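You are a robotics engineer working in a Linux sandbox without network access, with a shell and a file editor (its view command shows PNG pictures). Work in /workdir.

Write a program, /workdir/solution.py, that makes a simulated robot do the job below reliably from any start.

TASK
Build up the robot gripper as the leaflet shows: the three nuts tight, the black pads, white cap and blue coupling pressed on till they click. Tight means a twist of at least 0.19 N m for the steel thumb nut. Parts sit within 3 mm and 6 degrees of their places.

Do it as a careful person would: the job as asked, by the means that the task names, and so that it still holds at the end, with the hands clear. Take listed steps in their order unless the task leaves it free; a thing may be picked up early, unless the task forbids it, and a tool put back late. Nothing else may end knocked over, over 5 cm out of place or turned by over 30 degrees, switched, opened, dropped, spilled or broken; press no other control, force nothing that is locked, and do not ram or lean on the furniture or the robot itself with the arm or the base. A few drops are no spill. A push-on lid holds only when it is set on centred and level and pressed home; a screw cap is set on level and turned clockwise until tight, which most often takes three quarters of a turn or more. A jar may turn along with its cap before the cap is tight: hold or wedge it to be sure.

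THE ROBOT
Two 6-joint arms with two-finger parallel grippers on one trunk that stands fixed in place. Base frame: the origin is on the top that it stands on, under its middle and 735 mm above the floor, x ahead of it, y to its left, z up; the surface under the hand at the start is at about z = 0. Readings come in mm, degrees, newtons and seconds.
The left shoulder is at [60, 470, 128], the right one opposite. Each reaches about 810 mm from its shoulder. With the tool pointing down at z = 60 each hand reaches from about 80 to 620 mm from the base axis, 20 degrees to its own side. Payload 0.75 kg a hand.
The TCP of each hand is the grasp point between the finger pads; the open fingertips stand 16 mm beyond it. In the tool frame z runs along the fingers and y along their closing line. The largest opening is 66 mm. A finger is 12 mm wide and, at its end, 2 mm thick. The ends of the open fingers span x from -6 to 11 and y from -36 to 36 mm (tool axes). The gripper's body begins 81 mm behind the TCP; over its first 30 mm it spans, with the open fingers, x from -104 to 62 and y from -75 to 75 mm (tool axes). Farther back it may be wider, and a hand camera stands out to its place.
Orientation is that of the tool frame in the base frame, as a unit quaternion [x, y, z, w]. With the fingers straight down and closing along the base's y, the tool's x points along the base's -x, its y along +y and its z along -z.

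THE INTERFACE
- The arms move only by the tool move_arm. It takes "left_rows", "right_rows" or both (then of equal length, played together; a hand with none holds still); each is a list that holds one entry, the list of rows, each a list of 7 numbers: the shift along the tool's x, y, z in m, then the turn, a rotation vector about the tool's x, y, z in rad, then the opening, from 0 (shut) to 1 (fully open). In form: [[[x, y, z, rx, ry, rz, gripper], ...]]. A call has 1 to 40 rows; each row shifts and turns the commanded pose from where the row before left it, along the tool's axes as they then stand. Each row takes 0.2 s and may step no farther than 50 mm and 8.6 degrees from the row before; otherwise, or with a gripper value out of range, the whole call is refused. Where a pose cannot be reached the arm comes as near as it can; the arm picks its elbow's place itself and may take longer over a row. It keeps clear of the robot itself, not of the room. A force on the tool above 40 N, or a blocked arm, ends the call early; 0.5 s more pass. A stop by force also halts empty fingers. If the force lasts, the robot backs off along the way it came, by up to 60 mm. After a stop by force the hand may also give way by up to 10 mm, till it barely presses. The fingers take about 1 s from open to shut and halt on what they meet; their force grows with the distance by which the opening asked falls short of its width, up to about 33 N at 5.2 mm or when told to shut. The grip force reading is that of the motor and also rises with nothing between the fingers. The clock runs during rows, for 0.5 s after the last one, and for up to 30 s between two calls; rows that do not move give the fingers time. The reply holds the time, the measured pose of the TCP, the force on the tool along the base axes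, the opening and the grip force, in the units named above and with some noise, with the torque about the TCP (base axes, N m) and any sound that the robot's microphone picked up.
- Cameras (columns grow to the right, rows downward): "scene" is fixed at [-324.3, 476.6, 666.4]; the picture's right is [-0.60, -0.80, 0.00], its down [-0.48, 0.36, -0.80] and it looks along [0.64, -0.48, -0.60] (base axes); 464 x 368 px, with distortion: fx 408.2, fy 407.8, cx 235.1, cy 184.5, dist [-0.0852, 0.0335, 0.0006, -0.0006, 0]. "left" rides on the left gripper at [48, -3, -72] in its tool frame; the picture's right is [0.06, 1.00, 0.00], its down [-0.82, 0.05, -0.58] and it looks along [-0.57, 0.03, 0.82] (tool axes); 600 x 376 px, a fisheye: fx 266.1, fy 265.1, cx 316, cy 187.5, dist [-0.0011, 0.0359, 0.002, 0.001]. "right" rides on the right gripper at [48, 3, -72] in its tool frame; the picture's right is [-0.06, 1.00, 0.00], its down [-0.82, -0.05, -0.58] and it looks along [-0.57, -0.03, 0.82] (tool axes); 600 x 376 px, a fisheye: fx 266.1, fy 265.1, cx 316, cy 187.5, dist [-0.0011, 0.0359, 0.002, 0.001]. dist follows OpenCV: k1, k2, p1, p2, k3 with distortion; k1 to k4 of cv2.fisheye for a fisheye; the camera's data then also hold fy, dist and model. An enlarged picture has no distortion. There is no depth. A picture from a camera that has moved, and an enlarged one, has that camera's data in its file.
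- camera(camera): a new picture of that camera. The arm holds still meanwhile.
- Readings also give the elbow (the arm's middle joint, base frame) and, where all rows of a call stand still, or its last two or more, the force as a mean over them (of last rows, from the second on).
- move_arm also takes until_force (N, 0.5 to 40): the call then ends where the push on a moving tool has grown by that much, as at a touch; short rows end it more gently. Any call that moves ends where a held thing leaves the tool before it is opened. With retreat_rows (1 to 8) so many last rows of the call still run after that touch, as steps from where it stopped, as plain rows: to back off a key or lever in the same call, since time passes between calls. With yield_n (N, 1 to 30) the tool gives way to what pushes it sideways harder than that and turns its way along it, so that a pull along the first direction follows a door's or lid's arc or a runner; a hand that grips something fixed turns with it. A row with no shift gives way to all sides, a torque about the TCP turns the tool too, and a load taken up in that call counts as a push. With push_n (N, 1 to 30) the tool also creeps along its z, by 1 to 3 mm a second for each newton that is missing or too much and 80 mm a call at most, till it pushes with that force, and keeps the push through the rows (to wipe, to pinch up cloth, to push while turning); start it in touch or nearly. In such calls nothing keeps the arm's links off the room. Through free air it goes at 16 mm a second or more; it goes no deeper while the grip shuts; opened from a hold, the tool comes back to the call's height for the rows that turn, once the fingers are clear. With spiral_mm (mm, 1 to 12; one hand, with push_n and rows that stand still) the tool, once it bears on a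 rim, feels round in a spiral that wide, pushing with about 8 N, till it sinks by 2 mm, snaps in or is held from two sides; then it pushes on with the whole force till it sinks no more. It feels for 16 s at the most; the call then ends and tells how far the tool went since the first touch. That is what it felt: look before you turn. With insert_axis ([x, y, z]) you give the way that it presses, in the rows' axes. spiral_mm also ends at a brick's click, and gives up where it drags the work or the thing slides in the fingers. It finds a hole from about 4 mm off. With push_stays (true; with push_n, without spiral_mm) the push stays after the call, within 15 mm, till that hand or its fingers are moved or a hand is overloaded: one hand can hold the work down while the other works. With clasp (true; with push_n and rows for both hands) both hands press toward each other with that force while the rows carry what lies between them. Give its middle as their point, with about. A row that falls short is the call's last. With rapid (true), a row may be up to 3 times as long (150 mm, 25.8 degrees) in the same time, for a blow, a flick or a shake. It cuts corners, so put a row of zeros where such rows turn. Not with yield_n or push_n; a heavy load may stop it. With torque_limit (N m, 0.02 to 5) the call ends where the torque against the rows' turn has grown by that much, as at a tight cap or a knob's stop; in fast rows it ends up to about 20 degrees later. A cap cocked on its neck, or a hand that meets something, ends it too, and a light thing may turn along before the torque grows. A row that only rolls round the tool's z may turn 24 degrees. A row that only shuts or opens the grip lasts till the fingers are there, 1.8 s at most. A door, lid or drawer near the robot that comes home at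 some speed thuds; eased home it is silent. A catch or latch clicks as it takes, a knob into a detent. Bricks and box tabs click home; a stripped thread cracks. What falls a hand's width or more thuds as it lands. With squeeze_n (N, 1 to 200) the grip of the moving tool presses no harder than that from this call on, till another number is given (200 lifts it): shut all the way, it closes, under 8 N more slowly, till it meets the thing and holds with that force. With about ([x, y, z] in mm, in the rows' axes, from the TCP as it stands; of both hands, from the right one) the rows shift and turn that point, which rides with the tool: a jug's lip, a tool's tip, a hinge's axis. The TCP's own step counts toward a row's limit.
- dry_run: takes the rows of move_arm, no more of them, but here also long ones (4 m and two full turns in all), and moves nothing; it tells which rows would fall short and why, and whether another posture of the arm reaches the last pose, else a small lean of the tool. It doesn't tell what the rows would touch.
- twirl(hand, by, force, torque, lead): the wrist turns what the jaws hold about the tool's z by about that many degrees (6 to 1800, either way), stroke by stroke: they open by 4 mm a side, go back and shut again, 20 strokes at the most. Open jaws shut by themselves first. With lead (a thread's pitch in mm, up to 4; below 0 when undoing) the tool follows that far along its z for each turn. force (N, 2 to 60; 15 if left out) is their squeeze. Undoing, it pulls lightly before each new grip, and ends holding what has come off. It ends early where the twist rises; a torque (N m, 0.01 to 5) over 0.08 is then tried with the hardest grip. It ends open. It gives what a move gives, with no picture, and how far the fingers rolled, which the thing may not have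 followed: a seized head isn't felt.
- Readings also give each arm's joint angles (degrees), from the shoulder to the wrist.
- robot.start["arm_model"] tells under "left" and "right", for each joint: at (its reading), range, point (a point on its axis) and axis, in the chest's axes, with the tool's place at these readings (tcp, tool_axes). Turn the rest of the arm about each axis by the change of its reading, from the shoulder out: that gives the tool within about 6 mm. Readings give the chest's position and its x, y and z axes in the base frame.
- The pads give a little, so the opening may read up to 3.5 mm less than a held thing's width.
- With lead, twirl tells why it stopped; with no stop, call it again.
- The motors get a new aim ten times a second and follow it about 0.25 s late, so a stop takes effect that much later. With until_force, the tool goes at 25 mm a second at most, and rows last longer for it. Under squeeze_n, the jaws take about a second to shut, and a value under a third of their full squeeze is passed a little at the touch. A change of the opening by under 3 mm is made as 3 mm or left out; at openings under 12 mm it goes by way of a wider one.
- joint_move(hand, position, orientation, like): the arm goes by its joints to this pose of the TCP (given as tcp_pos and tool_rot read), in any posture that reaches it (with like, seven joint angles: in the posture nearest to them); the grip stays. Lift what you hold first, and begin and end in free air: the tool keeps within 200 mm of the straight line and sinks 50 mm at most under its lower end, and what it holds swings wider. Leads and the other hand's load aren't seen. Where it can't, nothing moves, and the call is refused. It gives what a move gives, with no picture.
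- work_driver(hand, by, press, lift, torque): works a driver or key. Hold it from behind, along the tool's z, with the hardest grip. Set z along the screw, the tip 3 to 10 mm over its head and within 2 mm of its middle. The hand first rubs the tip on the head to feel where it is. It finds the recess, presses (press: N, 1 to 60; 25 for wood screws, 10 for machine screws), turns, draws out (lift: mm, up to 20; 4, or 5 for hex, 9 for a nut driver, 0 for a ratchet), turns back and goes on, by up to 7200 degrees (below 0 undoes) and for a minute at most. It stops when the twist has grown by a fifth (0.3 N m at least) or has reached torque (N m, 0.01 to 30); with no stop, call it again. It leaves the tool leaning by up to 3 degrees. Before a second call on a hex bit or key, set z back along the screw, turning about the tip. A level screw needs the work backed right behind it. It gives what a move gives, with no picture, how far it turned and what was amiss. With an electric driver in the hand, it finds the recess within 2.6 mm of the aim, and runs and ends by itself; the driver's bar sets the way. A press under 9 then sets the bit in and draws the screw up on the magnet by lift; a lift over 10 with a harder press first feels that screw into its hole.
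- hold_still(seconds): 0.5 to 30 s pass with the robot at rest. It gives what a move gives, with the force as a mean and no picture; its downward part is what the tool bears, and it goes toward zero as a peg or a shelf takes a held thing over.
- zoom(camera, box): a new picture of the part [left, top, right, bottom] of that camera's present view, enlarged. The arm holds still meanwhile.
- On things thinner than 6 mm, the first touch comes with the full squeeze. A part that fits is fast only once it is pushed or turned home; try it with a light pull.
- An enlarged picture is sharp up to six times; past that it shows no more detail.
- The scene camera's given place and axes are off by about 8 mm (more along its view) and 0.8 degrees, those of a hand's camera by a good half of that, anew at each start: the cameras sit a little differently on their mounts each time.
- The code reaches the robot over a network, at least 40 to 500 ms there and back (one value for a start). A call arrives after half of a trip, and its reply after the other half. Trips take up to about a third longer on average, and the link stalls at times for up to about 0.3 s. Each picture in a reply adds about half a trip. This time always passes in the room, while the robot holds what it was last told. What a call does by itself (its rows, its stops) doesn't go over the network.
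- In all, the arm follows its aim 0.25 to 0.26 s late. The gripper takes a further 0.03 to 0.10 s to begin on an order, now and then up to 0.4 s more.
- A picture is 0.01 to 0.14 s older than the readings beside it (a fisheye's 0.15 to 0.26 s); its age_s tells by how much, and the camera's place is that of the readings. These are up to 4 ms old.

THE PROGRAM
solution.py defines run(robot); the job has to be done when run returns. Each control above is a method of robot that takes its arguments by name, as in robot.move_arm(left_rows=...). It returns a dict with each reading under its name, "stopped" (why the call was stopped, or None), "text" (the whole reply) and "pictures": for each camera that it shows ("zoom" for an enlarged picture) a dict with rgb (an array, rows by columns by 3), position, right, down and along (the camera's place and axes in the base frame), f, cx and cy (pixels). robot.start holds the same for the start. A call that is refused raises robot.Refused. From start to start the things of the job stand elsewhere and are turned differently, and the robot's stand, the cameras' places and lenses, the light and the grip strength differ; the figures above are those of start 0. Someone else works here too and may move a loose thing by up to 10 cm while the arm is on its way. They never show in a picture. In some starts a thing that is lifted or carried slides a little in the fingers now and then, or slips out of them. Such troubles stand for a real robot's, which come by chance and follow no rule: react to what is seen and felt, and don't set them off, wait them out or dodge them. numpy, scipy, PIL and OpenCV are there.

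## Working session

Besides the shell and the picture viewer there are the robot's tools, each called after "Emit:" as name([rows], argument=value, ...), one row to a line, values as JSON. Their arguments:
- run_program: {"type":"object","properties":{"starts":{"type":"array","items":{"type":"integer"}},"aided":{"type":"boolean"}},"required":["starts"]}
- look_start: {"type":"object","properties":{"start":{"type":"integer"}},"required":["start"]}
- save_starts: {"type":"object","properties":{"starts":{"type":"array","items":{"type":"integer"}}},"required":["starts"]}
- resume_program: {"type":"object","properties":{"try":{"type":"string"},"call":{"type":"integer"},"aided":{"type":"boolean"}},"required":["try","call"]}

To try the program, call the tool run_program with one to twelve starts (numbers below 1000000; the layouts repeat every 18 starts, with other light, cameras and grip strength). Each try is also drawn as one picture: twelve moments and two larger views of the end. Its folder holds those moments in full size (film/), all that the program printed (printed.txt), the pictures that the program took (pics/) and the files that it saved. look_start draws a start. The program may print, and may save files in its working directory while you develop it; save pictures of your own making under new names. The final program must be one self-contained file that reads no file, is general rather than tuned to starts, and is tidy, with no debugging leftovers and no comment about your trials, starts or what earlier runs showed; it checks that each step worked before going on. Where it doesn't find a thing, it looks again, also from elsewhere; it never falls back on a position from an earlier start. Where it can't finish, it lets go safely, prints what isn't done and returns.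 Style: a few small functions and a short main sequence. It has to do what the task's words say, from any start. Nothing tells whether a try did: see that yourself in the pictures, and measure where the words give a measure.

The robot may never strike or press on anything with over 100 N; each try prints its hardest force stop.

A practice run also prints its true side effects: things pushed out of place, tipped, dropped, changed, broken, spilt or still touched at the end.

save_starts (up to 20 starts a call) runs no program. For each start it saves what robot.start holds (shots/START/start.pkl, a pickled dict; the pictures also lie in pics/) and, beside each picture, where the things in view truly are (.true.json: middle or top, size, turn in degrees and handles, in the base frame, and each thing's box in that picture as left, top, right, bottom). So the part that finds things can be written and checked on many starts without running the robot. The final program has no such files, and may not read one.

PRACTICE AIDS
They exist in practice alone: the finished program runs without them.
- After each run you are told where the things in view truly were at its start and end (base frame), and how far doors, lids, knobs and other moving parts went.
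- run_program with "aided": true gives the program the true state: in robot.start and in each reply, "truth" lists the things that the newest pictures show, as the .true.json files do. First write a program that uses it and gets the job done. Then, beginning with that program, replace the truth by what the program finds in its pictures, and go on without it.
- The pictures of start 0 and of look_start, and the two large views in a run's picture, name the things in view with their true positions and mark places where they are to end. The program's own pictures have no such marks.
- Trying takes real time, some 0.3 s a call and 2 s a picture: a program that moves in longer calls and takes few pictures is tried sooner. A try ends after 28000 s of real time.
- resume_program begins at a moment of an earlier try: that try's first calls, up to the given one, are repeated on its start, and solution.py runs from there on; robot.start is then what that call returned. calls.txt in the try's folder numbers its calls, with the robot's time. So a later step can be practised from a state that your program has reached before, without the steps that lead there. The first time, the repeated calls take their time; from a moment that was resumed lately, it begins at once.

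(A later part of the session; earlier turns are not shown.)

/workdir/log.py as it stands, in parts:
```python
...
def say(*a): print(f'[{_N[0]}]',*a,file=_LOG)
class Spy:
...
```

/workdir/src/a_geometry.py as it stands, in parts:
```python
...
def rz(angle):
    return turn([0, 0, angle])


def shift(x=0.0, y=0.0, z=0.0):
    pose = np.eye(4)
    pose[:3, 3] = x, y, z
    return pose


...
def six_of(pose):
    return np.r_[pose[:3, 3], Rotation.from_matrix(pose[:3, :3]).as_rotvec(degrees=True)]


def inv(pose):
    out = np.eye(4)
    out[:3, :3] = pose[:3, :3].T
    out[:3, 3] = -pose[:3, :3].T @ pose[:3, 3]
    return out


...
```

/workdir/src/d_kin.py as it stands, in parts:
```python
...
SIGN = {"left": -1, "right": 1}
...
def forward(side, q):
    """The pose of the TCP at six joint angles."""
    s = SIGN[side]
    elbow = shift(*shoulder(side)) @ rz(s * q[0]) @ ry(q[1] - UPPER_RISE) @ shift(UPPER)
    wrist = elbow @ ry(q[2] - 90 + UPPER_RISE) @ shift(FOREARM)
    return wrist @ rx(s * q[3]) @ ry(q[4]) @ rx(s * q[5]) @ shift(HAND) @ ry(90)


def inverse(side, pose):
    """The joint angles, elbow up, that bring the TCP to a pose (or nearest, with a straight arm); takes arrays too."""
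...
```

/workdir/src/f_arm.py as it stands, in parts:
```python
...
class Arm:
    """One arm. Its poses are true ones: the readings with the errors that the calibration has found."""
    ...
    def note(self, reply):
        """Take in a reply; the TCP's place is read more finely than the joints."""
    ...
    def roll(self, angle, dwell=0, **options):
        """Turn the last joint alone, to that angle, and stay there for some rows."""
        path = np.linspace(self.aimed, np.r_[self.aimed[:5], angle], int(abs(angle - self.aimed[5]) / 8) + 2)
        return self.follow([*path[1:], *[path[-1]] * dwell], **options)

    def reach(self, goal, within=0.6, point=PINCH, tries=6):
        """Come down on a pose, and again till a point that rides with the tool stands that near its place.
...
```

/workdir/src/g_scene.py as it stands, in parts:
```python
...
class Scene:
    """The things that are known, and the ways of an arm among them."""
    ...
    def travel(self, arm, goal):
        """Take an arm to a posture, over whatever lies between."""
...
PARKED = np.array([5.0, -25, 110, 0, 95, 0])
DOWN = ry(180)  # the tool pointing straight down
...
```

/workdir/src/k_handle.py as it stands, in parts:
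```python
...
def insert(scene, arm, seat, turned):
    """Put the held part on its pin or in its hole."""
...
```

```bash
cd /workdir && cat src/l_fasten.py src/m_main.py log.py build.py ev.sh lg.sh; cat src/b_shapes.py src/c_vision.py
```

```text
# ---------------------------------------------------------------- screwing down and pressing home

STROKE = 158.0  # how far the wrist rolls to either side
TIGHT = 0.25  # the twist (N m) that has to show in the reading, which holds some 0.04 of the wrist's own friction


def regrip_nut(scene, arm, seat, angle, squeeze):
    """Let go of a nut on its stud, look at it and take it again with the wrist at that angle; gives its height."""
    arm.kind = None
    arm.grip(37)
    arm.roll(angle)
    _, score, height = inspect(scene, arm, seat, 3)
    if score < 0.5:
        raise Mishap("the nut does not show on its stud")
    place = seat_pose(scene, seat)
    tool = shift(*place[:2, 3], place[2, 3] + 4 + height / 2 + TIP_Z) @ rz(yaw_of(arm.aim @ DOWN)) @ DOWN
    off = (arm.pose - tool)[:3, 3]
    if np.hypot(*off[:2]) > 1.3 or abs(off[2]) > 2:
        arm.reach(tool, 0.8, np.eye(4), 4)
    arm.grip(0, squeeze_n=squeeze)
    return height


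def twist_tight(arm):
    """Turn the held nut on, bit by bit, till it takes the twist or the fingers slip; gives the greatest steady twist."""
    twists, most = [0.0, 0.0], 0.0
    while len(twists) < 20 and most < TIGHT + 0.04:
        arm.roll(arm.aimed[5] + 1.5, dwell=3)
        twists.append(arm.reply[arm.side + "_moment"][2])
        most = max(most, np.mean(twists[-3:]))
    say('    twist', np.array(twists), round(arm.aimed[5] - arm.joints[5], 1), arm.width)  # DEV
    arm.roll(arm.joints[5] - 0.5)
    return most


def screw_down(scene, arm, seat):
    """Screw down the nut that the fingers hold on its stud."""
    seated = arm.roll(STROKE, torque_limit=0.12)
    for _ in range(16):
        height = regrip_nut(scene, arm, seat, -STROKE + 40 * seated, 200 if seated else 20)
        if seated and height < 2.5 and twist_tight(arm) >= TIGHT:
            return
        arm.line(shift(z=-1) @ arm.aim)
        seated = arm.roll(STROKE, torque_limit=0.12)
        arm.line(shift(z=1) @ arm.aim)
    raise Mishap("the nut does not get tight")


def click_in(arm, clicks):
    """Push down till there has been one more click than that; tells whether there has."""
    clicked = arm.push(lambda: arm.clicks > clicks, 28)
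    arm.ease()
    return clicked


def press_on_top(scene, arm, seat):
    """Press a part that stands in its seat with the shut fingertips; tells whether it has clicked."""
    tip, top = shift(TIP_X, 0, TIP_Z), seat.kind.middle @ seat.kind.middle
    spot = (seat_pose(scene, seat) @ top)[:3, 3]
    tools = np.array([shift(*spot) @ rz(yaw) @ DOWN @ inv(tip) for yaw in range(0, 360, 15)])
    tool = tools[(strain(arm, tools, 25) - [3 * min(scene.room_for(tool, 0), 8) for tool in tools]).argmin()]
    scene.go(arm, inverse(arm.side, shift(z=45) @ tool))
    arm.grip(0)
    sight_body(scene, arm.look(spot, 70))
    arm.reach(shift(*(seat_pose(scene, seat) @ top)[:3, 3] - spot + [0, 0, seat.entry + 3]) @ tool, 0.7, tip)
    clicked = click_in(arm, arm.clicks)
    arm.rise(30)
    arm.grip(40)
    return clicked


# ---------------------------------------------------------------- the job

def get_bearings(scene):
    """Find the body, calibrate the arms on it and find the parts; tells whether that has worked."""
    views = survey(scene)
    for arm in scene.arms:
        learn_wood(arm, views)
    if not (find_body(scene, views) or find_body(scene, survey(scene, 60))) or not (calibrate(scene) or calibrate(scene)):
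        return False
    for view in views:
        view.place()
    mark_boards(scene, views)
    mark_leaflets(scene, views)
    for view in views:
        take_in(scene, view)
    say([sum(th.kind is k for th in scene.things) for k in KINDS])  # DEV
    return True


def seek(scene, seats, offset):
    """Look closely at the things that are not known, then at the whole table, till there is a job for these seats."""
    for thing in sorted((t for t in scene.things if t.loose and not t.kind), key=lambda t: distance(t.pose, scene.body.pose)):
        arm = min(scene.arms, key=lambda arm: np.linalg.norm(shoulder(arm.side) - middle_of(thing)))
        if any(t.kind is seats[0].kind for t in look_over(scene, arm, middle_of(thing), (170, 210, 260), 80)):
            return
    for view in survey(scene, offset):
        take_in(scene, view)


def build_in(scene, arm, seat, stand):
    """Build the held part in, and make sure that it sits there."""
    clicks = arm.clicks
    insert(scene, arm, seat, stand.part)
    checkpoint(scene, f'{len(scene.built)}i', seat=seat.name, stand=tuple(stand))  # DEV
    if seat.kind is NUT:
        screw_down(scene, arm, seat)
    loose = seat.kind in PRESSED and not click_in(arm, clicks)
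    let_go(arm, stand.opening)
    if loose:
        press_on_top(scene, arm, seat)
    view, score, height = inspect(scene, arm, seat)
    if score < 0.45 or height > 4:
        raise Mishap("the part does not show in its seat")
    record(scene, seat, view)


def carry_out(scene, job):
    thing = sight_part(scene, job)
    way = plan(scene, thing, job.seat, job.goals, [job.arm])
    say('    seen', round(thing.score, 2), middle_of(thing), describe(way))  # DEV
    if way:
        pick(scene, thing, way)
        checkpoint(scene, f'{len(scene.built)}h', seat=job.seat and job.seat.name, stand=tuple(way.put))  # DEV
        if job.seat:
            build_in(scene, job.arm, job.seat, way.put)
        else:
            lay_down(scene, job.arm, way.put)


def recover(scene, spot):
    """Get the busy hand empty and clear, and look round the spot where its part was last."""
    arm = scene.busy
    if arm.kind and arm.width < 3:
        arm.kind, spot = None, arm.pose[:3, 3] * [1, 1, 0]
    if arm.kind:
        arm.rise(30)
        put_aside(scene, arm)
    else:
        let_go(arm, max(arm.opening, arm.width + 6))
    look_over(scene, arm, spot, (300, 340), 170)


def do_step(scene, kind):
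    """Build in all parts of a kind; tells whether that has worked."""
    spot = None
    for attempt in range(16):
        seats = [seat for seat in SEATS if seat.kind is kind and seat.name not in scene.built]
        if not seats:
            return True
        if len(scene.built) >= UNTIL: return False  # DEV
        try:
            if spot is not None:
                recover(scene, spot)
            job, spot = choose(scene, seats), None
            if job:
                say('==', kind.name, job.seat and job.seat.name, job.arm.side, round(job.cost), middle_of(job.thing))  # DEV
                spot = middle_of(job.thing)
                carry_out(scene, job)
                spot = None
                checkpoint(scene, len(scene.built) if job.seat else f'{len(scene.built)}s')  # DEV
            else:
                seek(scene, seats, 50 * np.sin(2.0 * attempt))
        except (Mishap, scene.busy.robot.Refused) as mishap:
            say('MISHAP', mishap)  # DEV
            spot = scene.busy.pose[:3, 3] * [1, 1, 0] if spot is None else spot
    return False


def run(robot):
    robot = Spy(robot)  # DEV
    scene = Scene([Arm(robot, side) for side in SIGN])
    if resumed(scene) or get_bearings(scene):
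        checkpoint(scene, len(scene.built))  # DEV
        all(do_step(scene, kind) for kind in KINDS)
    for arm in scene.arms:
        scene.travel(arm, PARKED)
    missing = [seat.name for seat in SEATS if seat.name not in scene.built]
    print("Not done: " + ", ".join(missing) if missing else "The gripper is built up.")
# ---- development only
import pickle as _pk, time as _time
np.set_printoptions(precision=2, suppress=True, linewidth=220)
_LOG=open('log.txt','w',buffering=1); _SHOTS=[]; _N=[0]
def say(*a): print(f'[{_N[0]}]',*a,file=_LOG)
class Spy:
    def __init__(s,r): s._r=r; s.count=0; s.start=r.start; s.Refused=r.Refused
    def __getattr__(s,n):
        f=getattr(s._r,n)
        def g(**k):
            _N[0]+=1; s.count+=1
            if s.count>LIMIT: raise SystemExit('call limit')
            r=f(**k)
            if r.get('stopped'): say('STOP',n,r['stopped'],r.get('t'))
            for l in r.get('text','').splitlines():
                if not l.startswith(('t:','left_','right_','chest','stopped','stops so far')) and 'joints allow' not in l and n not in('zoom','camera'): say('TEXT',l)
            return r
        return g
_init=View.__init__
def _spy_init(self,picture,arm):
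    _init(self,picture,arm); self.n=_N[0]
    _SHOTS.append(dict({k:v for k,v in picture.items() if k!='rgb'},n=_N[0],side=arm.side,width=arm.width,errors=arm.errors.copy(),wood=getattr(arm,'wood',None)))
    _pk.dump(_SHOTS,open('shots.pkl','wb'))
View.__init__=_spy_init
def describe(p): return p and f"{p.arm.side} cost {p.cost:.0f} g{p.grasp.cost:.0f} w{p.grasp.width} take {p.take.cost:.0f} tilt {angle_between((p.take.part@p.grasp.tool)[:3,2],[0,0,-1]):.0f} open {p.take.opening-p.grasp.width:.0f} put {p.put.cost:.0f} tilt {angle_between((p.put.part@p.grasp.tool)[:3,2],[0,0,-1]):.0f} open {p.put.opening-p.grasp.width:.0f}"
def checkpoint(scene,tag,**more):
    st=dict(call=_N[0],busy=scene.busy and scene.busy.side,built=scene.built,body=scene.body.pose,more=more,
      arms={a.side:dict(errors=a.errors,slack=a.slack,lead=a.lead,edge=a.edge,command=a.command,opening=a.opening,aimed=a.aimed,wood=a.wood,clicks=a.clicks,held=a.held,kind=a.kind and KINDS.index(a.kind),lens=dict({k:a.lens[k] for k in('f','cx','cy')},shape=a.lens['rgb'].shape)) for a in scene.arms},
      things=[(t.kind and KINDS.index(t.kind),None if t.kind else t.shape.corners,len(t.shape.points),t.pose,t.loose,t.score) for t in scene.things if t is not scene.body])
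    _pk.dump(st,open(f'ck_{tag}.pkl','wb')); say('CHECKPOINT',tag,'t',scene.arms[0].reply['t'],scene.arms[1].reply['t'],'cpu',round(_time.process_time()),"mem",_mem(),_time.strftime("%H:%M:%S"))
def restore(scene,st):
    _N[0]=st['call']; scene.body=Thing(body_shape(),st['body']); scene.things=[scene.body]
    for a in scene.arms:
        d=dict(st['arms'][a.side]); d['lens']=dict(d['lens'],rgb=np.zeros(d['lens']['shape'],np.uint8)); a.__dict__.update(d); a.kind=None if d['kind'] is None else KINDS[d['kind']]
        if a.side==st['busy']: scene.busy=a
    for kind,corners,n,pose,loose,score in st['things']:
        k=None if kind is None else KINDS[kind]; sh=k.shape if k else cork_shape() if n else Shape()
        if not k and not n: [sh.hull(c) for c in corners]
        scene.things.append(Thing(sh,pose,k,loose)); scene.things[-1].score=score
    scene.built=st['built']; assemble(scene)
    return st['more']
UNTIL=99; LIMIT=2500
def resumed(scene):
    if not STATE: return False
    more=restore(scene,STATE)
    if more: go_on(scene,more)
    return True
def go_on(scene,more):
    arm=scene.busy; stand=Stand(*more['stand']); seat=next((s for s in SEATS if s.name==more['seat']),None)
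    if not seat: return lay_down(scene,arm,stand)
    global insert
    old=insert
    if height_over(scene,arm,seat)<seat.entry and distance(arm.pose@arm.held,seat_pose(scene,seat))<30: insert=lambda *a:0
    try: build_in(scene,arm,seat,stand)
    finally: insert=old
import sys,glob,base64,pickle
# usage: build.py [dev tail files] [checkpoint.pkl]
parts=sorted(glob.glob('/workdir/src/*.py'))
s=''.join(open(p).read() for p in parts).rstrip()+'\n'
if len(sys.argv)==1: s=''.join(l for l in s.splitlines(True) if '# DEV' not in l)
else: s+='\nSTATE=None\n'
for t in sys.argv[1:]:
    if t.endswith('.pkl'):
        s+='\nimport base64\nSTATE=_pk.loads(base64.b64decode(%r))\n'%base64.b64encode(open(t,'rb').read()); print('resume at call',pickle.load(open(t,'rb'))['call'])
    elif '=' in t: s+='\n'+t+'\n'
    else: s+='\n\n'+open(t).read()
open('/workdir/solution.py','w').write(s)
#!/bin/bash
# events of a run
grep -E 'BLOCKED|MISHAP|STOP|==|twist|TEXT' runs/$1/log.txt | grep -vE 'stops so far|torque grew' | awk -F'[][]' -v n=${2:-0} '$2>=n' | sed 's/; the commanded.*//; s/  */ /g; s/ hand out of reach, approached as far as the arm can//; s/(the readings are from after the stop)//;s/stopped in row//' | cut -c1-${3:-125}
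#!/bin/bash
# lg.sh run [from] [exclude]
grep -vE "  reach |stops so far" runs/$1/log.txt | awk -F'[][]' -v n=${2:-0} '$2>=n' | grep -vE "${3:-body|patch|CHECK|record}" | sed 's/array//g; s/np.float64//g; s/  */ /g' | cut -c1-${4:-200}
# ---------------------------------------------------------------- shapes

class Shape:
    """Edges to look for in pictures, and convex solids that hide things or stand in the way."""

    def __init__(self, pitch=1.0):
        self.pitch = pitch
        self.points, self.tangents = np.zeros((0, 3)), np.zeros((0, 3))
        self.solids, self.corners, self.rods, self.radius = [], [], [], 0.0

    def add(self, points, tangents):
        self.points = np.vstack([self.points, points])
        self.tangents = np.vstack([self.tangents, tangents])
        return self

    def line(self, a, b):
        a, b = np.array(a, float), np.array(b, float)
        count = max(2, int(np.linalg.norm(b - a) / self.pitch))
        share = (np.arange(count)[:, None] + 1) / (count + 1)
        return self.add(a + share * (b - a), np.tile(unit(b - a), (count, 1)))

    def path(self, corners, z, pose=np.eye(4)):
        corners = apply(pose, [(x, y, z) for x, y in corners])
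        for a, b in zip(corners, corners[1:]):
            self.line(a, b)
        return self

    def ring(self, radius, z, x=0.0, y=0.0, first=0.0, last=360.0):
        count = max(12, int(np.radians(last - first) * radius / self.pitch))
        a = np.radians(first + (np.arange(count) + 0.5) * (last - first) / count)
        return self.add(np.c_[x + radius * np.cos(a), y + radius * np.sin(a), np.full(count, z)],
                        np.c_[-np.sin(a), np.cos(a), np.zeros(count)])

    def hull(self, corners):
        planes = np.unique(ConvexHull(corners).equations.round(5), axis=0)
        self.solids.append(planes * [1, 1, 1, -1])
        self.corners.append(np.array(corners, float))
        self.radius = max(self.radius, np.linalg.norm(corners, axis=1).max())
        return self

    def block(self, xs, ys, zs, pose=np.eye(4)):
        return self.hull(apply(pose, list(itertools.product(xs, ys, zs))))

    def box(self, xs, ys, zs):
        rim = [(xs[i], ys[j]) for i, j in ((0, 0), (1, 0), (1, 1), (0, 1), (0, 0))]
        for x, y in rim[:4]:
            self.line((x, y, zs[0]), (x, y, zs[1]))
        return self.path(rim, zs[0]).path(rim, zs[1]).block(xs, ys, zs)

    def drum(self, radius, low, high, x=0.0, y=0.0):
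        a = np.radians(np.arange(0, 360, 15))
        return self.hull([(x + radius * np.cos(b), y + radius * np.sin(b), z) for b in a for z in (low, high)])

    def rod(self, radius, low, high, x=0.0, y=0.0):
        """A drum whose two sides show as edges."""
        self.rods.append((radius, low, high, x, y))
        return self.drum(radius, low, high, x, y)

    def join(self, other, pose):
        """Take in another shape that stands upright at that pose."""
        for corners in other.corners:
            self.hull(apply(pose, corners))
        self.rods += [(r, low + pose[2, 3], high + pose[2, 3], *apply(pose, [x, y, 0])[:2])
                      for r, low, high, x, y in other.rods]
        every = round(self.pitch / other.pitch)
        return self.add(apply(pose, other.points[::every]), other.tangents[::every] @ pose[:3, :3].T)

    def edges_from(self, eye):
        points, tangents = [self.points], [self.tangents]
        for radius, low, high, x, y in self.rods:
            count = max(2, int((high - low) / self.pitch))
            z = low + (np.arange(count) + 0.5) * (high - low) / count
            off = max(np.hypot(eye[0] - x, eye[1] - y), radius + 0.01)
            for side in (-1, 1):
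                a = np.arctan2(eye[1] - y, eye[0] - x) + side * np.arccos(radius / off)
                points.append(np.c_[0 * z + x + radius * np.cos(a), 0 * z + y + radius * np.sin(a), z])
                tangents.append(np.tile([0.0, 0.0, 1.0], (count, 1)))
        return np.vstack(points), np.vstack(tangents)

    def gaps(self, points):
        """For each point, a lower bound of its distance from the solids."""
        return np.min([(points @ planes[:, :3].T - planes[:, 3]).max(1) for planes in self.solids], 0)


# ---------------------------------------------------------------- fitting shapes to pictures

class View:
    """An enlarged picture from a hand's camera."""

    def __init__(self, picture, arm):
        self.rgb, self.arm, self.width = picture["rgb"], arm, arm.width
        self.f, self.centre = picture["f"], np.array([picture["cx"], picture["cy"]])
        told = shift(*picture["position"])
        told[:3, :3] = Rotation.from_matrix(np.transpose([picture[k] for k in ("right", "down", "along")])).as_matrix()
        self.read = inverse(arm.side, told @ inv(MOUNT[arm.side]))
        self.cache = {}
        self.place()

    def place(self):
        """Work out where the camera stood, with the arm's present calibration."""
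        self.tool = forward(self.arm.side, self.read + self.arm.errors[:6])
        self.pose = self.tool @ self.arm.mount
        self.screens = [(fingers(round(self.width)), self.tool)]

    def project(self, points):
        local = apply(inv(self.pose), points)
        return self.centre + self.f * local[..., :2] / np.maximum(local[..., 2:], 1.0)

    def on_plane(self, pixels, height):
        pixels = np.asarray(pixels, float)
        rays = np.concatenate([(pixels - self.centre) / self.f, np.ones(pixels.shape[:-1] + (1,))], -1)
        rays = rays @ self.pose[:3, :3].T
        return self.pose[:3, 3] + rays * (height - self.pose[2, 3]) / np.minimum(rays[..., 2:], -1e-3)

    def slopes(self, sigma):
        """The colour gradient's tensor (xx, xy, yy) at one scale."""
        if sigma not in self.cache:
            smooth = cv2.GaussianBlur(np.log(self.rgb.astype(np.float32) + 20), (0, 0), sigma)
            gx = cv2.Sobel(smooth, cv2.CV_32F, 1, 0, scale=sigma / 8)
            gy = cv2.Sobel(smooth, cv2.CV_32F, 0, 1, scale=sigma / 8)
            self.cache[sigma] = np.dstack([(a * b).mean(2) for a, b in ((gx, gx), (gx, gy), (gy, gy))])
        return self.cache[sigma]

    def edges(self, blur):
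        """How surely an edge of each of 12 directions passes near each pixel."""
        key = ("edges", blur)
        if key not in self.cache:
            if blur:
                size = 2 * int(round(blur * 0.6)) + 1
                disc = cv2.getStructuringElement(cv2.MORPH_RECT, (size, size))
                maps = [cv2.GaussianBlur(cv2.dilate(m, disc), (0, 0), blur * 0.7) for m in self.edges(0)]
            else:
                xx, xy, yy = cv2.split(self.slopes(1.3))
                total = xx + yy + 1e-9
                strength = total / (total + EDGE_STEP ** 2)
                c, s = (xx - yy) / total, 2 * xy / total
                maps = [strength * np.maximum(c * np.cos(a) + s * np.sin(a), 0) ** 3
                        for a in np.arange(12, dtype=np.float32) * np.float32(np.pi / 6)]
            self.cache[key] = np.array(maps)
        return self.cache[key]


EDGE_STEP = 0.018


def blocked(points, eye, planes):
    """Which points the convex solid (rows of n, d with n x <= d) hides from the eye."""
    rate = (eye - points) @ planes[:, :3].T
    room = planes[:, 3] - 0.15 - points @ planes[:, :3].T
    t = room / np.where(np.abs(rate) < 1e-9, 1e-9, rate)
    enter = np.where(rate < 0, t, 0).max(1)
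    leave = np.where(rate >= 0, t, 1).min(1)
    return enter < leave


class Outline:
    """The edge points of a shape that a view can see, and how they move with the shape's pose."""

    def __init__(self, view, shape, pose, framed=True):
        self.view = view
        eye = apply(inv(pose), view.pose[:3, 3])
        points, tangents = shape.edges_from(eye)
        world = apply(pose, points)
        pixels = view.project(world)
        seen = (pixels > 4).all(1) & (pixels < np.array(view.rgb.shape[1::-1]) - 5).all(1) | (not framed)
        for other, where in [(shape, pose)] + view.screens:
            back = inv(where)
            for planes in other.solids:
                seen[seen] = ~blocked(apply(back, world[seen]), apply(back, view.pose[:3, 3]), planes)
        self.seen = seen
        self.points, self.pixels = points[seen], pixels[seen]
        along = unit(view.project(apply(pose, self.points + 0.1 * tangents[seen])) - self.pixels)
        self.normals = along[:, ::-1] * [1, -1]
        self.sector = np.round(np.arctan2(self.normals[:, 1], self.normals[:, 0]) * 12 / np.pi).astype(int) % 12
        self.motion = np.stack([(view.project(apply(pose @ nudge(step), self.points)) - self.pixels) / 0.01
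                                for step in np.eye(6) * 0.01], -1)

    def support(self, steps, blur):
        """Per step of the pose and per point: how well the picture shows that edge."""
        maps = self.view.edges(blur)
        u = np.rint(self.pixels[:, 0] + steps @ self.motion[:, 0].T).astype(int).clip(0, maps.shape[2] - 1)
        v = np.rint(self.pixels[:, 1] + steps @ self.motion[:, 1].T).astype(int).clip(0, maps.shape[1] - 1)
        return maps[self.sector, v, u]

    def offsets(self, reach):
        """Per point: the distance in pixels to the likeliest edge across it, and its weight."""
        span = np.arange(-reach - 1, reach + 1.01, 0.5)
        at = (self.pixels[:, None] + span[None, :, None] * self.normals[:, None]).astype(np.float32)
        tensor = cv2.remap(self.view.slopes(1.0), at[..., 0], at[..., 1], cv2.INTER_CUBIC,
                           borderMode=cv2.BORDER_REPLICATE)
        nx, ny = self.normals[:, :1], self.normals[:, 1:]
        power = np.maximum(tensor[..., 0] * nx * nx + 2 * tensor[..., 1] * nx * ny + tensor[..., 2] * ny * ny, 0)
        straight = power / (np.abs(tensor[..., 0] + tensor[..., 2]) + 1e-9)
        size = np.sqrt(power)
        left, mid, right = size[:, :-2], size[:, 1:-1], size[:, 2:]
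        weight = (mid > left) * (mid >= right) * (power / (power + EDGE_STEP ** 2) * straight ** 3)[:, 1:-1]
        best = (weight * np.exp(-(span[1:-1] / reach) ** 2)).argmax(1)
        rows = np.arange(len(best))
        a, b, c = left[rows, best], mid[rows, best], right[rows, best]
        return span[1:-1][best] + 0.25 * (a - c) / np.minimum(a - 2 * b + c, -1e-9), weight[rows, best]


def outlines_of(views, shape, pose):
    return [o for o in (Outline(view, shape, pose) for view in views) if len(o.points) > 5]


def match(views, shape, pose):
    """The share of the shape's visible edges that the pictures bear out."""
    found = [o.support(np.zeros((1, 6)), 1.5)[0] for o in outlines_of(views, shape, pose)]
    return float(np.concatenate(found).mean()) if found else 0.0


def search(views, shape, guess, spread):
    """Coarse to fine random search within the spread (6 x 6, a root of the covariance) of a guess."""
    random = np.random.default_rng(0)
    mean, root = np.zeros(6), np.eye(6)
    for _ in range(7):
        outlines = outlines_of(views, shape, guess @ nudge(spread @ mean))
        if not outlines:
            break
        wobble = np.mean([np.sqrt(((o.motion @ spread @ root) ** 2).sum((1, 2)).mean()) for o in outlines])
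        blur = next((b for b in (12, 6, 3) if wobble > 3 * b), 1.5)
        tries = random.standard_normal((1200, 6)) @ root.T
        tries[0] = 0
        score = np.concatenate([o.support(tries @ spread.T, blur) for o in outlines], 1).mean(1)
        best = tries[np.argsort(0.002 * ((mean + tries) ** 2).sum(1) - score)[:30]]
        centre = best[:8].mean(0)
        root = np.linalg.cholesky((best - centre).T @ (best - centre) / 20 + 0.03 * root @ root.T)
        mean = mean + centre
        if wobble < 2:
            break
    return guess @ nudge(spread @ mean)


def polish(views, shape, pose, guess, spread):
    """Least squares on the distances to the edges; gives the pose and what the pictures tell of it."""
    prior = np.linalg.inv(spread @ spread.T)
    told = np.zeros((6, 6))
    for reach, scale in ((5, 2.0), (3, 1.0), (2.5, 0.7), (2.5, 0.6)):
        outlines = outlines_of(views, shape, pose)
        if not outlines:
            break
        gaps, weights = (np.concatenate(x) for x in zip(*[o.offsets(reach) for o in outlines]))
        slope = np.concatenate([np.einsum("ni,nij->nj", o.normals, o.motion) for o in outlines])
        so_far, step = six_of(inv(guess) @ pose), np.zeros(6)
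        for _ in range(6):
            w = 0.3 * weights / (1 + ((gaps - slope @ step) / scale) ** 2) ** 2
            told = slope.T @ (slope * w[:, None])
            step = np.linalg.solve(told + prior, slope.T @ (w * gaps) - prior @ so_far)
        pose = pose @ nudge(step)
    return pose, told


def fit(views, shape, guess, sigma, frame=None):
    """The pose near a guess at which the shape suits the pictures best, its match and its information.

    sigma holds the guess's six uncertainties, along and about the axes of frame (else the shape's own)."""
    local = np.eye(4) if frame is None else inv(guess) @ frame
    spread = np.kron(np.eye(2), local[:3, :3])
    spread[:3, 3:] = np.radians(np.cross(local[:3, 3], local[:3, :3], axis=0))
    spread = spread * sigma
    pose, told = polish(views, shape, search(views, shape, guess, spread), guess, spread)
    return pose, match(views, shape, pose), told
```

```bash
cd /workdir && cat runs/026_start*/log.txt | grep -E 'STOP|TEXT' | sed 's/^\[[0-9]*\]//; s/[0-9.-]\+/N/g' | sort | uniq -c | sort -rn | head -40 | cut -c1-420; ls runs | tail -30; nproc; free -g
```

```text
    741  TEXT stops so far: N, the hardest at N N
     31  TEXT right hand out of reach, approached as far as the arm can: row N (row N: joint N at its end (N is at the shoulder); short by N mm and N degrees)
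     17  STOP move_arm stopped in row N (right hand): the torque grew by the amount asked; the commanded pose is now the measured one N
     12  TEXT heard: snap
     11  TEXT right hand out of reach, approached as far as the arm can: row N (row N: the arm is stretched; short by N mm and N degrees)
     10  STOP move_arm stopped in row N (right hand): the force on the tool passed its limit at N N (the readings are from after the stop); the commanded pose is now the measured one N
      2  TEXT right hand out of reach, approached as far as the arm can: row N (row N: the arm would meet the robot's body; short by N mm and N degrees)
      2  STOP move_arm stopped in row N (left hand): the torque grew by the amount asked; the commanded pose is now the measured one N
      1  TEXT heard: pop
      1  STOP move_arm stopped in row N (right hand): the held thing left the tool; the commanded pose is now the measured one N
012_start0
012_start5
013_start11
013_start13
013_start16
013_start2
013_start4
013_start7
013_start8
014_start0
015_start0
016_start0
017_start0
018_start0
019_start0
020_start0
021_start0
022_start0
022_start13
022_start4
022_start7
023_start4
024_start4
025_start4
026_start0
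026_start1
026_start11
026_start13
026_start2
026_start3
2
               total        used        free      shared  buff/cache   available
Mem:               3           0           3           0           0           3
Swap:              0           0           0
```

```bash
cd /workdir && ./lg.sh 026_start3 400 | sed -n 1,130p | cut -c1-170
```

```text
[408] inspect [ 0.18 -0. 2.15 0.25 -0.03 -0. ] 0.78
[416] inspect [ 0.17 -0.04 0.93 0.11 -0.01 -0. ] 0.79
[420] STOP move_arm stopped in row 16 (right hand): the torque grew by the amount asked; the commanded pose is now the measured one 892.8
[424] inspect [ 0.24 0.47 -0.06 -0.37 0.23 0. ] 0.88
[439] twist [0. 0. 0.06 0.12 0.17 0.21 0.18 0.15 0.2 0.24 0.26 0.35 0.28] 1.8 24.2
[443] inspect [-0.05 -0.48 0.24 0.18 -0.02 -0. ] 0.92
[443] == thumb nut thumb nut 3 right 1 [ 336.58 -226.07 7.52]
[445] seen 0.78 [ 336.57 -226.75 7.3 ] right cost 1 g0 w26 take 0 tilt 0 open 12 put 1 tilt 0 open 12
[448] closer 0.73 [-0.03 0.03 -0.02 -0. 0.03 -0. ] z -0.2
[451] shut 24.2 of 26 32.6 off [-0.03 0.53 0.69]
[453] held [(([-0.39, 0.04, -0.84, -0.01, 0.35, -0.01]), 0.82), (([-0.23, 0.06, -1.05, -0.13, 0.76, -0.03]), 0.83)]
[456] held [(([ 0.08, 0.01, -0.12, -0.1 , 0.19, -0. ]), 0.82), (([ 0.13, 0.02, -0.17, -0.17, 0.3 , -0.01]), 0.82)]
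[457] off [ 0.21 -0.93 12.31 -0.4 -0.21 -0.08]
[460] held [(([ 0.02, 0.01, -0.03, -0.1 , 0.04, -0. ]), 0.83), (([ 0.03, 0.03, -0.04, -0.17, 0.07, -0.01]), 0.83)]
[461] off [ 0.08 -0.64 2.79 -0.03 -0.88 0.15]
[462] lower 13.0 [ 0.05 0.71 12.69 -1.4 -0.02] [0.3, 2.2, 1.6] 0
[463] lower 9.0 [-0.29 0.69 8.27 -1.26 -0.12] [0.5, 0.6, 1.9] 0
[464] lower 5.0 [-0.02 0.71 5.26 -1.4 -0.27] [-0.1, 0.9, 5.3] 0
[468] inspect [-0.35 0.29 5.19 -0.1 -0.08 -0. ] 0.84
[476] inspect [-0.33 0.32 4.9 -0.19 -0.03 -0. ] 0.83
[484] inspect [-0.35 0.44 4.2 -0.28 -0.14 -0. ] 0.83
[494] inspect [-0.3 0.33 3.03 -0.38 -0. -0. ] 0.85
[501] inspect [-0.32 0.21 2.31 -0.17 0.1 -0. ] 0.83
[508] inspect [-0.18 0.2 1.27 -0.14 0.16 -0. ] 0.83
[515] inspect [-0.25 0.25 0.51 -0.1 0.18 -0. ] 0.84
[519] STOP move_arm stopped in row 19 (right hand): the torque grew by the amount asked; the commanded pose is now the measured one 1137.4
[523] inspect [-0.41 -0.03 -0.26 0.09 -0.07 -0. ] 0.78
[538] twist [0. 0. 0.02 0.1 0.15 0.15 0.12 0.07 0.15 0.15 0.22 0.22 0.24 0.3 0.28 0.33] 2.5 24.2
[542] inspect [-0.19 0.17 1.03 -0.11 0.04 -0. ] 0.92
[542] == thumb nut thumb nut 2 right 2 [ 446.82 -210.7 7.56]
[544] seen 0.72 [ 446.6 -211.04 7.73] right cost 2 g0 w26 take 0 tilt 0 open 12 put 2 tilt 0 open 12
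[547] closer 0.74 [ 0.39 -0.02 1.41 -0.05 0.12 -0. ] z -1.2
[555] shut 24.2 of 26 32.8 off [ 0.86 -0.31 -0.16]
[557] held [(([-0.72, 0.02, -1.27, -0.12, 0.22, -0. ]), 0.84), (([-0.54, 0.04, -1.5 , -0.26, 0.53, -0.01]), 0.84)]
[560] held [(([ 0.11, 0.01, -0.18, 0.05, 0.13, -0. ]), 0.84), (([ 0.16, 0.01, -0.24, 0.05, 0.24, -0.01]), 0.84)]
[561] off [-0.05 0.65 8.48 -0.4 0.51 -0.2 ]
[568] held [(([ 0.03, -0. , -0.05, 0. , 0.08, 0. ]), 0.84), (([ 0.05, 0. , -0.07, -0. , 0.12, -0. ]), 0.84)]
[569] off [-0. 0.2 2.15 0.01 0.22 -0.01]
[570] lower 13.0 [-0.66 -0.43 12.85 0.08 0.24] [1.2, 3.4, 2.5] 0
[571] lower 9.0 [-0.24 -0.54 10.96 0.05 0.16] [0.1, 2.0, 2.5] 0
[572] lower 5.0 [-0.27 -0.35 7.04 0.16 0.18] [1.9, 4.9, 10.0] 0
[573] lower 3.0 [-0.33 -0.32 6.94 0.13 0.05] [1.7, 5.0, 11.4] 0
[577] inspect [ 0.3 -0.21 5.9 -0.32 0.07 -0. ] 0.82
[586] inspect [-0.27 -0.13 5.21 -0.15 -0.21 -0. ] 0.8
[596] inspect [-0.21 0.09 4.81 -0.55 -0.2 0. ] 0.82
[603] inspect [-0.27 0. 4.04 -0.5 -0.21 0. ] 0.81
[610] inspect [-0.23 -0.03 3.08 -0.45 -0.1 0. ] 0.81
[617] inspect [-0.21 0.04 2.17 -0.54 -0.16 0. ] 0.82
[624] inspect [-0.02 -0.1 1.12 -0.23 -0.16 0. ] 0.81
[628] STOP move_arm stopped in row 16 (right hand): the torque grew by the amount asked; the commanded pose is now the measured one 1391.0
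[632] inspect [-0.32 0.11 0.86 -0.51 -0.17 0. ] 0.79
[643] twist [0. 0. 0.06 0.12 0.21 0.22 0.2 0.21 0.22 0.28 0.27 0.34] 3.3 24.2
[647] inspect [-0.15 -0.22 2.5 0.07 -0.37 -0. ] 0.81
[647] == spring spring right 7 [ 292.38 -362.55 11.98]
[649] seen 0.87 [ 292.2 -362.38 11.3 ] right cost 7 g0 w15 take 0 tilt 0 open 12 put 6 tilt 0 open 8
[653] closer 0.72 [-1.14 -0.11 0.26 -0.07 0.1 0.02] z -1.7
[657] shut 13.3 of 15 16.1 off [-0.4 0.04 0.46]
[659] held [(([-0.71, 0.01, -0.21, -0.13, -1.47, -0. ]), 0.79), (([-1.98, -0.09, 3.11, 0.12, -2.95, 0.01]), 0.8)]
[662] held [(([-0.1 , -0.29, 0.01, 0.37, -1.3 , 0.04]), 0.77), (([ -3.42, -0.09, 4.61, 0.12, -11.47, 0.02]), 0.81)]
[663] off [-0.49 3.71 13.79 -1.17 -1.06 -0.21]
[666] held [(([-0.02, 0.12, 0.2 , 0.4 , -0.53, 0. ]), 0.8), (([-1.36, -0.01, 2.1 , -0.13, -3.42, -0. ]), 0.79)]
[667] off [ 0.46 -0.3 3.65 -0.16 -0.48 0.12]
[668] lower 41.6 [ 0.23 0.13 41.83 0.21 -0.38] [0.4, 1.9, 2.6] 0
[669] lower 37.6 [ 0.14 0.04 37.23 0.23 -0.41] [1.9, 2.8, 3.3] 0
[670] lower 33.6 [ 0.34 -0.06 33.73 0.23 -0.43] [-1.2, -2.0, 0.8] 0
[671] lower 29.6 [ 0.72 -0.16 29.93 0.24 -0.42] [0.7, 1.2, 2.5] 0
[672] lower 25.6 [ 0.93 0.48 25.13 0.28 -0.47] [1.6, 1.8, 2.1] 0
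[673] lower 21.6 [ 1.07 0.47 22.81 0.34 -0.4 ] [0.0, 1.0, 1.5] 0
[674] lower 17.6 [ 0.95 -0.26 17.61 0.31 -0.35] [0.8, 2.8, 2.1] 0
[675] lower 13.6 [ 1.17 0.31 14.31 0.36 -0.46] [0.1, 1.9, 2.0] 0
[676] lower 9.6 [ 0.79 -0.22 8.8 0.25 -0.21] [-2.4, 0.0, 1.6] 0
[677] lower 6.5 [ 1.87 0.54 7.59 0.5 -0.41] [-0.1, 2.6, 2.0] 0
[680] inspect [ 0.26 -0.04 1.04 0.22 0.45 -0. ] 0.78
[680] == yellow star yellow star right 14 [ 403.61 -106.82 3.49]
[682] seen 0.9 [ 403.2 -107.36 4.81] right cost 1 g0 w10 take 0 tilt 0 open 12 put 1 tilt 0 open 12
[685] closer 0.85 [ 0.49 0.21 0.91 0.01 -0.16 0.06] z -0.3
[692] shut 8.7 of 10 32.8 off [-0.22 0.57 -0.81]
[694] held [(([-0.59, -0.01, 0.11, 0.07, -0.08, 0.11]), 0.88), (([-0.8 , -0.08, 1.19, 0.44, 0.35, 0.17]), 0.9)]
[697] held [(([-0.09, -0.04, 0.16, -0.01, -0.07, 0.04]), 0.87), (([-0.32, -0.03, 1.28, -0.35, 0.46, -0.04]), 0.89)]
[698] off [-0.57 -1.15 11.59 -0.1 -0.44 -0.15]
[702] held [(([-0. , 0.01, 0.01, 0.02, -0.05, 0. ]), 0.88), (([-0.23, 0. , 1.14, -0.46, 0.55, -0.11]), 0.89)]
[703] off [-0.06 -0.5 2.55 -0.26 -0.23 -0.12]
[704] lower 15.6 [-0.36 -0.22 14.87 -0.25 -0.19] [-0.3, 2.8, 1.9] 0
[705] lower 11.6 [ 0.03 -0.15 11.17 -0.24 -0.18] [0.3, 1.5, 1.9] 0
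[706] lower 7.6 [-0.29 -0.44 6.28 -0.26 -0.14] [2.0, 3.6, 2.1] 0
[707] lower 3.6 [-0.26 -0.48 2.55 -0.25 -0.23] [1.8, 3.9, 1.9] 0
[708] lower -1.5 [-0.25 -0.42 0. -0.13 -0.31] [-1.2, -0.2, 5.4] 0
[711] inspect [-0.08 -0.18 -1.54 0.27 0.03 -0.12] 0.93
[711] == blue coupling None right 148 [ 151.83 -242.55 8.07]
[713] seen 0.61 [ 150.5 -243.77 8.31] right cost 6 g0 w16 take 4 tilt 0 open 12 put 2 tilt 0 open 12
[717] closer 0.74 [-0.11 0.12 0.11 0. 0.01 0.03] z 0.2
[721] shut 14.9 of 16 32.9 off [ 0.15 -1.21 -0.64]
[723] held [(([ 0.46, -0.02, -0.41, -0. , 0.26, -0.34]), 0.82), (([ 0.53, 0. , -0.54, -0. , 0.34, -0.33]), 0.82)]
[725] held [(([ 0.03, -0. , -0.08, -0. , 0.06, -0.07]), 0.8), (([ 0.48, -0.04, -0.64, -0.01, 0.9 , -0.08]), 0.79)]
[730] == blue coupling blue coupling right 73 [ 90. -240. 8.]
[732] seen 0.65 [ 85.74 -238.38 8.63] right cost 73 g0 w16 take 22 tilt 38 open 12 put 51 tilt 52 open 12
[736] closer 0.68 [ 0.13 0.23 1.24 -0.16 -0.07 0.21] z -0.3
[739] shut 14.9 of 16 33.4 off [0. 0.71 0.7 ]
[741] held [(([-0.19, 0.02, -0.17, 0.31, 0.63, -0.4 ]), 0.79), (([-0.15, 0.02, -0.2 , 0.33, 0.76, -0.42]), 0.8)]
[744] held [(([ 0.26, -0.04, -0.32, -0. , 0.01, 0.01]), 0.78), (([ 0.24, -0.05, -0.08, 0.11, 1.2 , -0.14]), 0.79)]
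[745] off [-5.29 -0.96 7.89 0.68 0.59 0.43]
[752] held [(([ 0.06, -0.04, -0.1 , -0.08, -0.04, 0.1 ]), 0.8), (([ 0.07, -0.04, -0.11, -0.07, -0.01, 0.09]), 0.8)]
[753] off [ 0.76 -1.32 3.3 -0.07 0.02 -0.13]
[760] off [ 0.44 0.66 4.98 -0.14 -0.26 -0.08]
[761] lower 8.5 [ 0.74 0.39 10.21 0.08 -0.18] [-0.3, 2.9, 6.8] 0
[762] lower 2.5 [-0.06 -0.65 7.45 -0.21 -0.59] [-1.5, -3.3, 8.2] 0
[763] lower 0.5 [ 0.2 -0.62 6.53 -0.21 -0.46] [-1.8, -1.3, 9.7] 0
[764] push [-0.36 -0.09 9.76] 89.1 [-3.8, -4.2, 12.7] 0
[765] push [-0.38 0.02 12.36] 88.7 [-4.4, -3.9, 13.6] 0
[766] push [-0.52 0.08 14.48] 87.8 [-3.1, -0.6, 18.2] 0
[767] TEXT heard: snap
[767] push [-0.55 -0.15 13.24] 83.6 [-3.4, -6.7, 15.2] 1
[771] inspect [-0.25 -0.18 -0.04 0.1 0.08 0. ] 0.82
[771] == white cap white cap right 10 [ 322.36 -114.9 7. ]
[773] seen 0.85 [ 321.14 -114.45 7.27] right cost 11 g0 w17 take 6 tilt 8 open 12 put 4 tilt 8 open 12
[776] closer 0.87 [ 0.45 -0.6 0.99 0.01 0.01 -0. ] z -0.5
[781] shut 15.8 of 17 33.0 off [-0.02 1.29 0.82]
[783] held [(([-0.3 , 0.03, -0.78, 0.06, -0.23, -0.01]), 0.79), (([-0.87, -0. , -0.04, -0.28, -1.67, 0.04]), 0.84)]
[786] held [(([ 0.21, 0.01, -0.12, -0.03, 0.63, 0. ]), 0.66), (([-0.5 , -0.03, 0.72, 0.27, -1.18, -0.03]), 0.72)]
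[787] off [-0.12 1.22 11.69 0.09 0.43 0.29]
[794] held [(([ 0.07, 0. , -0.12, -0.02, 0.04, 0. ]), 0.68), (([-0.89, -0.02, 1.11, 0.43, -1.82, -0.06]), 0.75)]
[795] off [ 0.06 0.66 4.17 0.09 -0.09 -0.12]
[796] lower 6.4 [ 0.01 0.49 7.47 0.11 -0.04] [0.4, -0.1, 5.1] 1
[797] lower 0.5 [0.13 0.07 1.15 0.15 0.09] [-0.2, -0.2, 6.8] 1
[798] TEXT heard: snap
[798] push [ 0.07 -0.33 3.27] 113.0 [-4.1, -5.3, 9.2] 2
[802] inspect [-0.05 -0.45 -0.72 0.67 -0.05 -0. ] 0.83
[802] == black pad black pad 1 right 77 [ 448.04 -362.66 7.62]
[804] seen 0.74 [ 448.41 -364.27 6.9 ] right cost 91 g14 w16.5 take 26 tilt 38 open 12 put 51 tilt 52 open 12
[808] closer 0.78 [ 0.89 -0.11 0.11 0.01 0.03 -0.01] z -0.8
```

```bash
cd /workdir && grep -l twirl x*.py src_bak*/* ; cat x4.py | head -50; grep -h twirl runs/*/calls.txt | head -20 | cut -c1-250; grep -h -A3 twirl runs/*/log.txt | head -40 | cut -c1-300
```

```text
def run(robot):
    robot=Spy(robot); scene=start_up(robot)
    seat=SEATS[9]; held=STATE['more']['held']; arm=scene.busy
    def rep(tag):
        say(tag,'q6',round(arm.joints[5],1),'aim',round(arm.aimed[5],1),six_of(inv(seat_pose(scene, seat)) @ arm.pose @ held)[:5],'F',arm.reply[arm.side+'_force'],'M',arm.reply[arm.side+'_moment'],'w',arm.width,arm.reply[arm.side+'_grasp_force'],arm.reply['stopped'] and 'STOP',[l for l in arm.reply['text'].splitlines() if 'sound' in l or 'hear' in l])
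    def roll(to,**k):
        q=arm.aimed.copy(); q[5]=to; n=int(abs(to-arm.aimed[5])/8)+1
        return arm.follow(np.linspace(arm.aimed,q,n+1)[1:],**k)
    def see():
        v=arm.look((seat_pose(scene,seat)@NUT.middle)[:3,3],25)
        p,s,_=fit([v],NUT.shape,seat_pose(scene,seat)@shift(z=3),[1,1,3,1,1,1]); say('   seen',six_of(inv(seat_pose(scene,seat))@p),round(s,2))
    rep('start')
    arm.line(shift(z=4.5)@forward(arm.side,arm.aimed),2); rep('eased')
    done=False
    for stroke in range(9):
        while arm.aimed[5]<155:
            st=roll(min(arm.aimed[5]+(160 if stroke<2 else 64),160),torque_limit=0.12); rep('roll')
            if st: done=True; break
        if done: break
        arm.grip(36); roll(-160); rep('back'); see()
        arm.grip(0,squeeze_n=20); rep('shut')
    checkpoint(scene,'9j',held=held)
    for k in range(8):
        roll(min(arm.aimed[5]+4,164)); rep('more')
395 882.1 s twirl
397 887.5 s twirl
399 889.9 s twirl
[395] STOP twirl the force on the tool changed by as much as was asked; the commanded pose is now the measured one 882.1
[395] t: 882.1
left_tcp_pos: [284.9, 448.7, 246.0]
left_tool_rot: [0.051, 0.999, -0.014, 0.004]
--
[397] STOP twirl the jaws are shut, and hold nothing 887.5
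[397] t: 887.5
left_tcp_pos: [284.9, 448.7, 246.0]
left_tool_rot: [0.051, 0.999, -0.014, 0.004]
--
[399] STOP twirl the jaws are shut, and hold nothing 889.9
[399] t: 889.9
left_tcp_pos: [284.9, 448.7, 246.0]
left_tool_rot: [0.051, 0.999, -0.014, 0.004]
```

```bash
cd /workdir && cat > x7.py <<'EOF'
def run(robot):
    robot=Spy(robot)
    arms=[Arm(robot,s) for s in SIGN]; arm=arms[1]
    def rep(tag): say(tag, six_of(inv(arm.aim)@arm.pose), 'q', arm.read, 't', arm.reply['t'], arm.reply['right_moment'])
    scene=Scene(arms)
    scene.travel(arms[0],PARKED)
    goal=shift(340,-60,200)@rz(10)@DOWN
    scene.travel(arm,inverse('right',shift(z=26)@goal))
    arm.reach(goal); rep('reach')
    def resync():
        r=robot.joint_move(hand=arm.side,position=arm.command[:3,3].tolist(),orientation=Rotation.from_matrix(arm.command[:3,:3]).as_quat().tolist(),like=np.insert(arm.read,2,0).tolist())
        say(r['text'][-400:]); arm.note(r)
    resync(); rep('null')
    arm.reach(goal,tries=1); rep('reach')
    arm.note(robot.move_arm(right_rows=[[[0.006,0.004,-0.005,0.02,0.02,0.03,1.0]]])); rep('desync')
    arm.reach(goal,tries=1); rep('reach desynced')
    arm.lead=lead if False else arm.lead
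    resync(); rep('resync')
    arm.reach(goal,tries=1); rep('reach')
    arm.reach(goal); rep('reach')
    for rnd in range(2):
        for a in (80,158,80,0,-80,-158,-80,0):
            arm.roll(a); say('roll',a,(arm.pose-goal)[:3,3],arm.read,arm.reply['right_moment'])
    # a torque stop in free air
    arm.reach(goal); rep('reach')
    before=arm.command.copy()
    for lim in (0.02,):
        r=robot.move_arm(right_rows=[[[0,0,0,0,0,0.4,1.0]]*5],torque_limit=lim); arm.note(r); say(r['stopped']); say((arm.pose-goal)[:3,3],arm.read)
    r=robot.move_arm(right_rows=[[[0,0,0,0,0,0,1.0]]*5]); arm.note(r); say((arm.pose-goal)[:3,3],arm.read)
    r=robot.move_arm(right_rows=[[[0,0,-0.005,0,0,0,1.0]]*5],until_force=0.5); arm.note(r); say(r['stopped']); say((arm.pose-goal)[:3,3],arm.read)
    r=robot.move_arm(right_rows=[[[0,0,0,0,0,0,1.0]]*5]); arm.note(r); say((arm.pose-goal)[:3,3],arm.read)
    r=robot.move_arm(right_rows=[[[0,0.005,0,0,0,0,1.0]]*5],until_force=0.5); arm.note(r); say(r['stopped']); say((arm.pose-goal)[:3,3],arm.read)
    r=robot.move_arm(right_rows=[[[0,0,0,0,0,0,1.0]]*5]); arm.note(r); say((arm.pose-goal)[:3,3],arm.read)
    arm.command=forward('right',arm.read); resync(); say((arm.pose-goal)[:3,3],arm.read)
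EOF
python3 build.py log.py x7.py
```

```text
(no output)
```

Emit:
run_program(starts=[0])

```text
start 0: the program ran to its end; ended at 87 s after 38 calls; force stops 0; side effects: none; picture: runs/027_start0/film.png
truly, at the start (base frame, mm): base jaw middle [220.0, 97.0, 24.0], turned 54.0 degrees; brass dowel middle [421.0, 1.0, 11.0], turned -7.0 degrees; gripper finger middle [338.0, 81.0, 8.0], turned 155.0 degrees; base jaw middle [118.0, 67.0, 24.0], turned 112.0 degrees; brass dowel middle [414.0, -269.0, 11.0], turned 69.0 degrees; gripper finger middle [134.0, 195.0, 8.0], turned 8.0 degrees; base jaw middle [123.0, 291.0, 24.0], turned 121.0 degrees; brass dowel middle [401.0, -82.0, 11.0], turned -19.0 degrees; gripper finger middle [289.0, 229.0, 8.0], turned -119.0 degrees; ejector spring middle [406.0, 132.0, 13.0], turned 19.0 degrees; ejector star middle [482.0, 225.0, 4.0], turned 20.0 degrees; steel thumb nut middle [342.0, -416.0, 8.0], turned 156.0 degrees; grip pad middle [432.0, -189.0, 8.0], turned 59.0 degrees; steel thumb nut middle [448.0, -361.0, 8.0], turned 74.0 degrees; grip pad middle [351.0, -350.0, 8.0], turned -129.0 degrees; steel thumb nut middle [343.0, -165.0, 8.0], turned 56.0 degrees
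truly, at the end (base frame, mm): base jaw middle [220.0, 97.0, 24.0], turned 54.0 degrees; brass dowel middle [421.0, 1.0, 11.0], turned -7.0 degrees; gripper finger middle [338.0, 81.0, 8.0], turned 155.0 degrees; base jaw middle [118.0, 67.0, 24.0], turned 112.0 degrees; brass dowel middle [414.0, -269.0, 11.0], turned 69.0 degrees; gripper finger middle [134.0, 195.0, 8.0], turned 8.0 degrees; base jaw middle [123.0, 291.0, 24.0], turned 121.0 degrees; brass dowel middle [401.0, -82.0, 11.0], turned -19.0 degrees; gripper finger middle [289.0, 229.0, 8.0], turned -119.0 degrees; ejector spring middle [406.0, 132.0, 13.0], turned 19.0 degrees; ejector star middle [482.0, 225.0, 4.0], turned 20.0 degrees; steel thumb nut middle [342.0, -416.0, 8.0], turned 156.0 degrees; grip pad middle [432.0, -189.0, 8.0], turned 59.0 degrees; steel thumb nut middle [448.0, -361.0, 8.0], turned 74.0 degrees; grip pad middle [351.0, -350.0, 8.0], turned -129.0 degrees; steel thumb nut middle [343.0, -165.0, 8.0], turned 56.0 degrees
```

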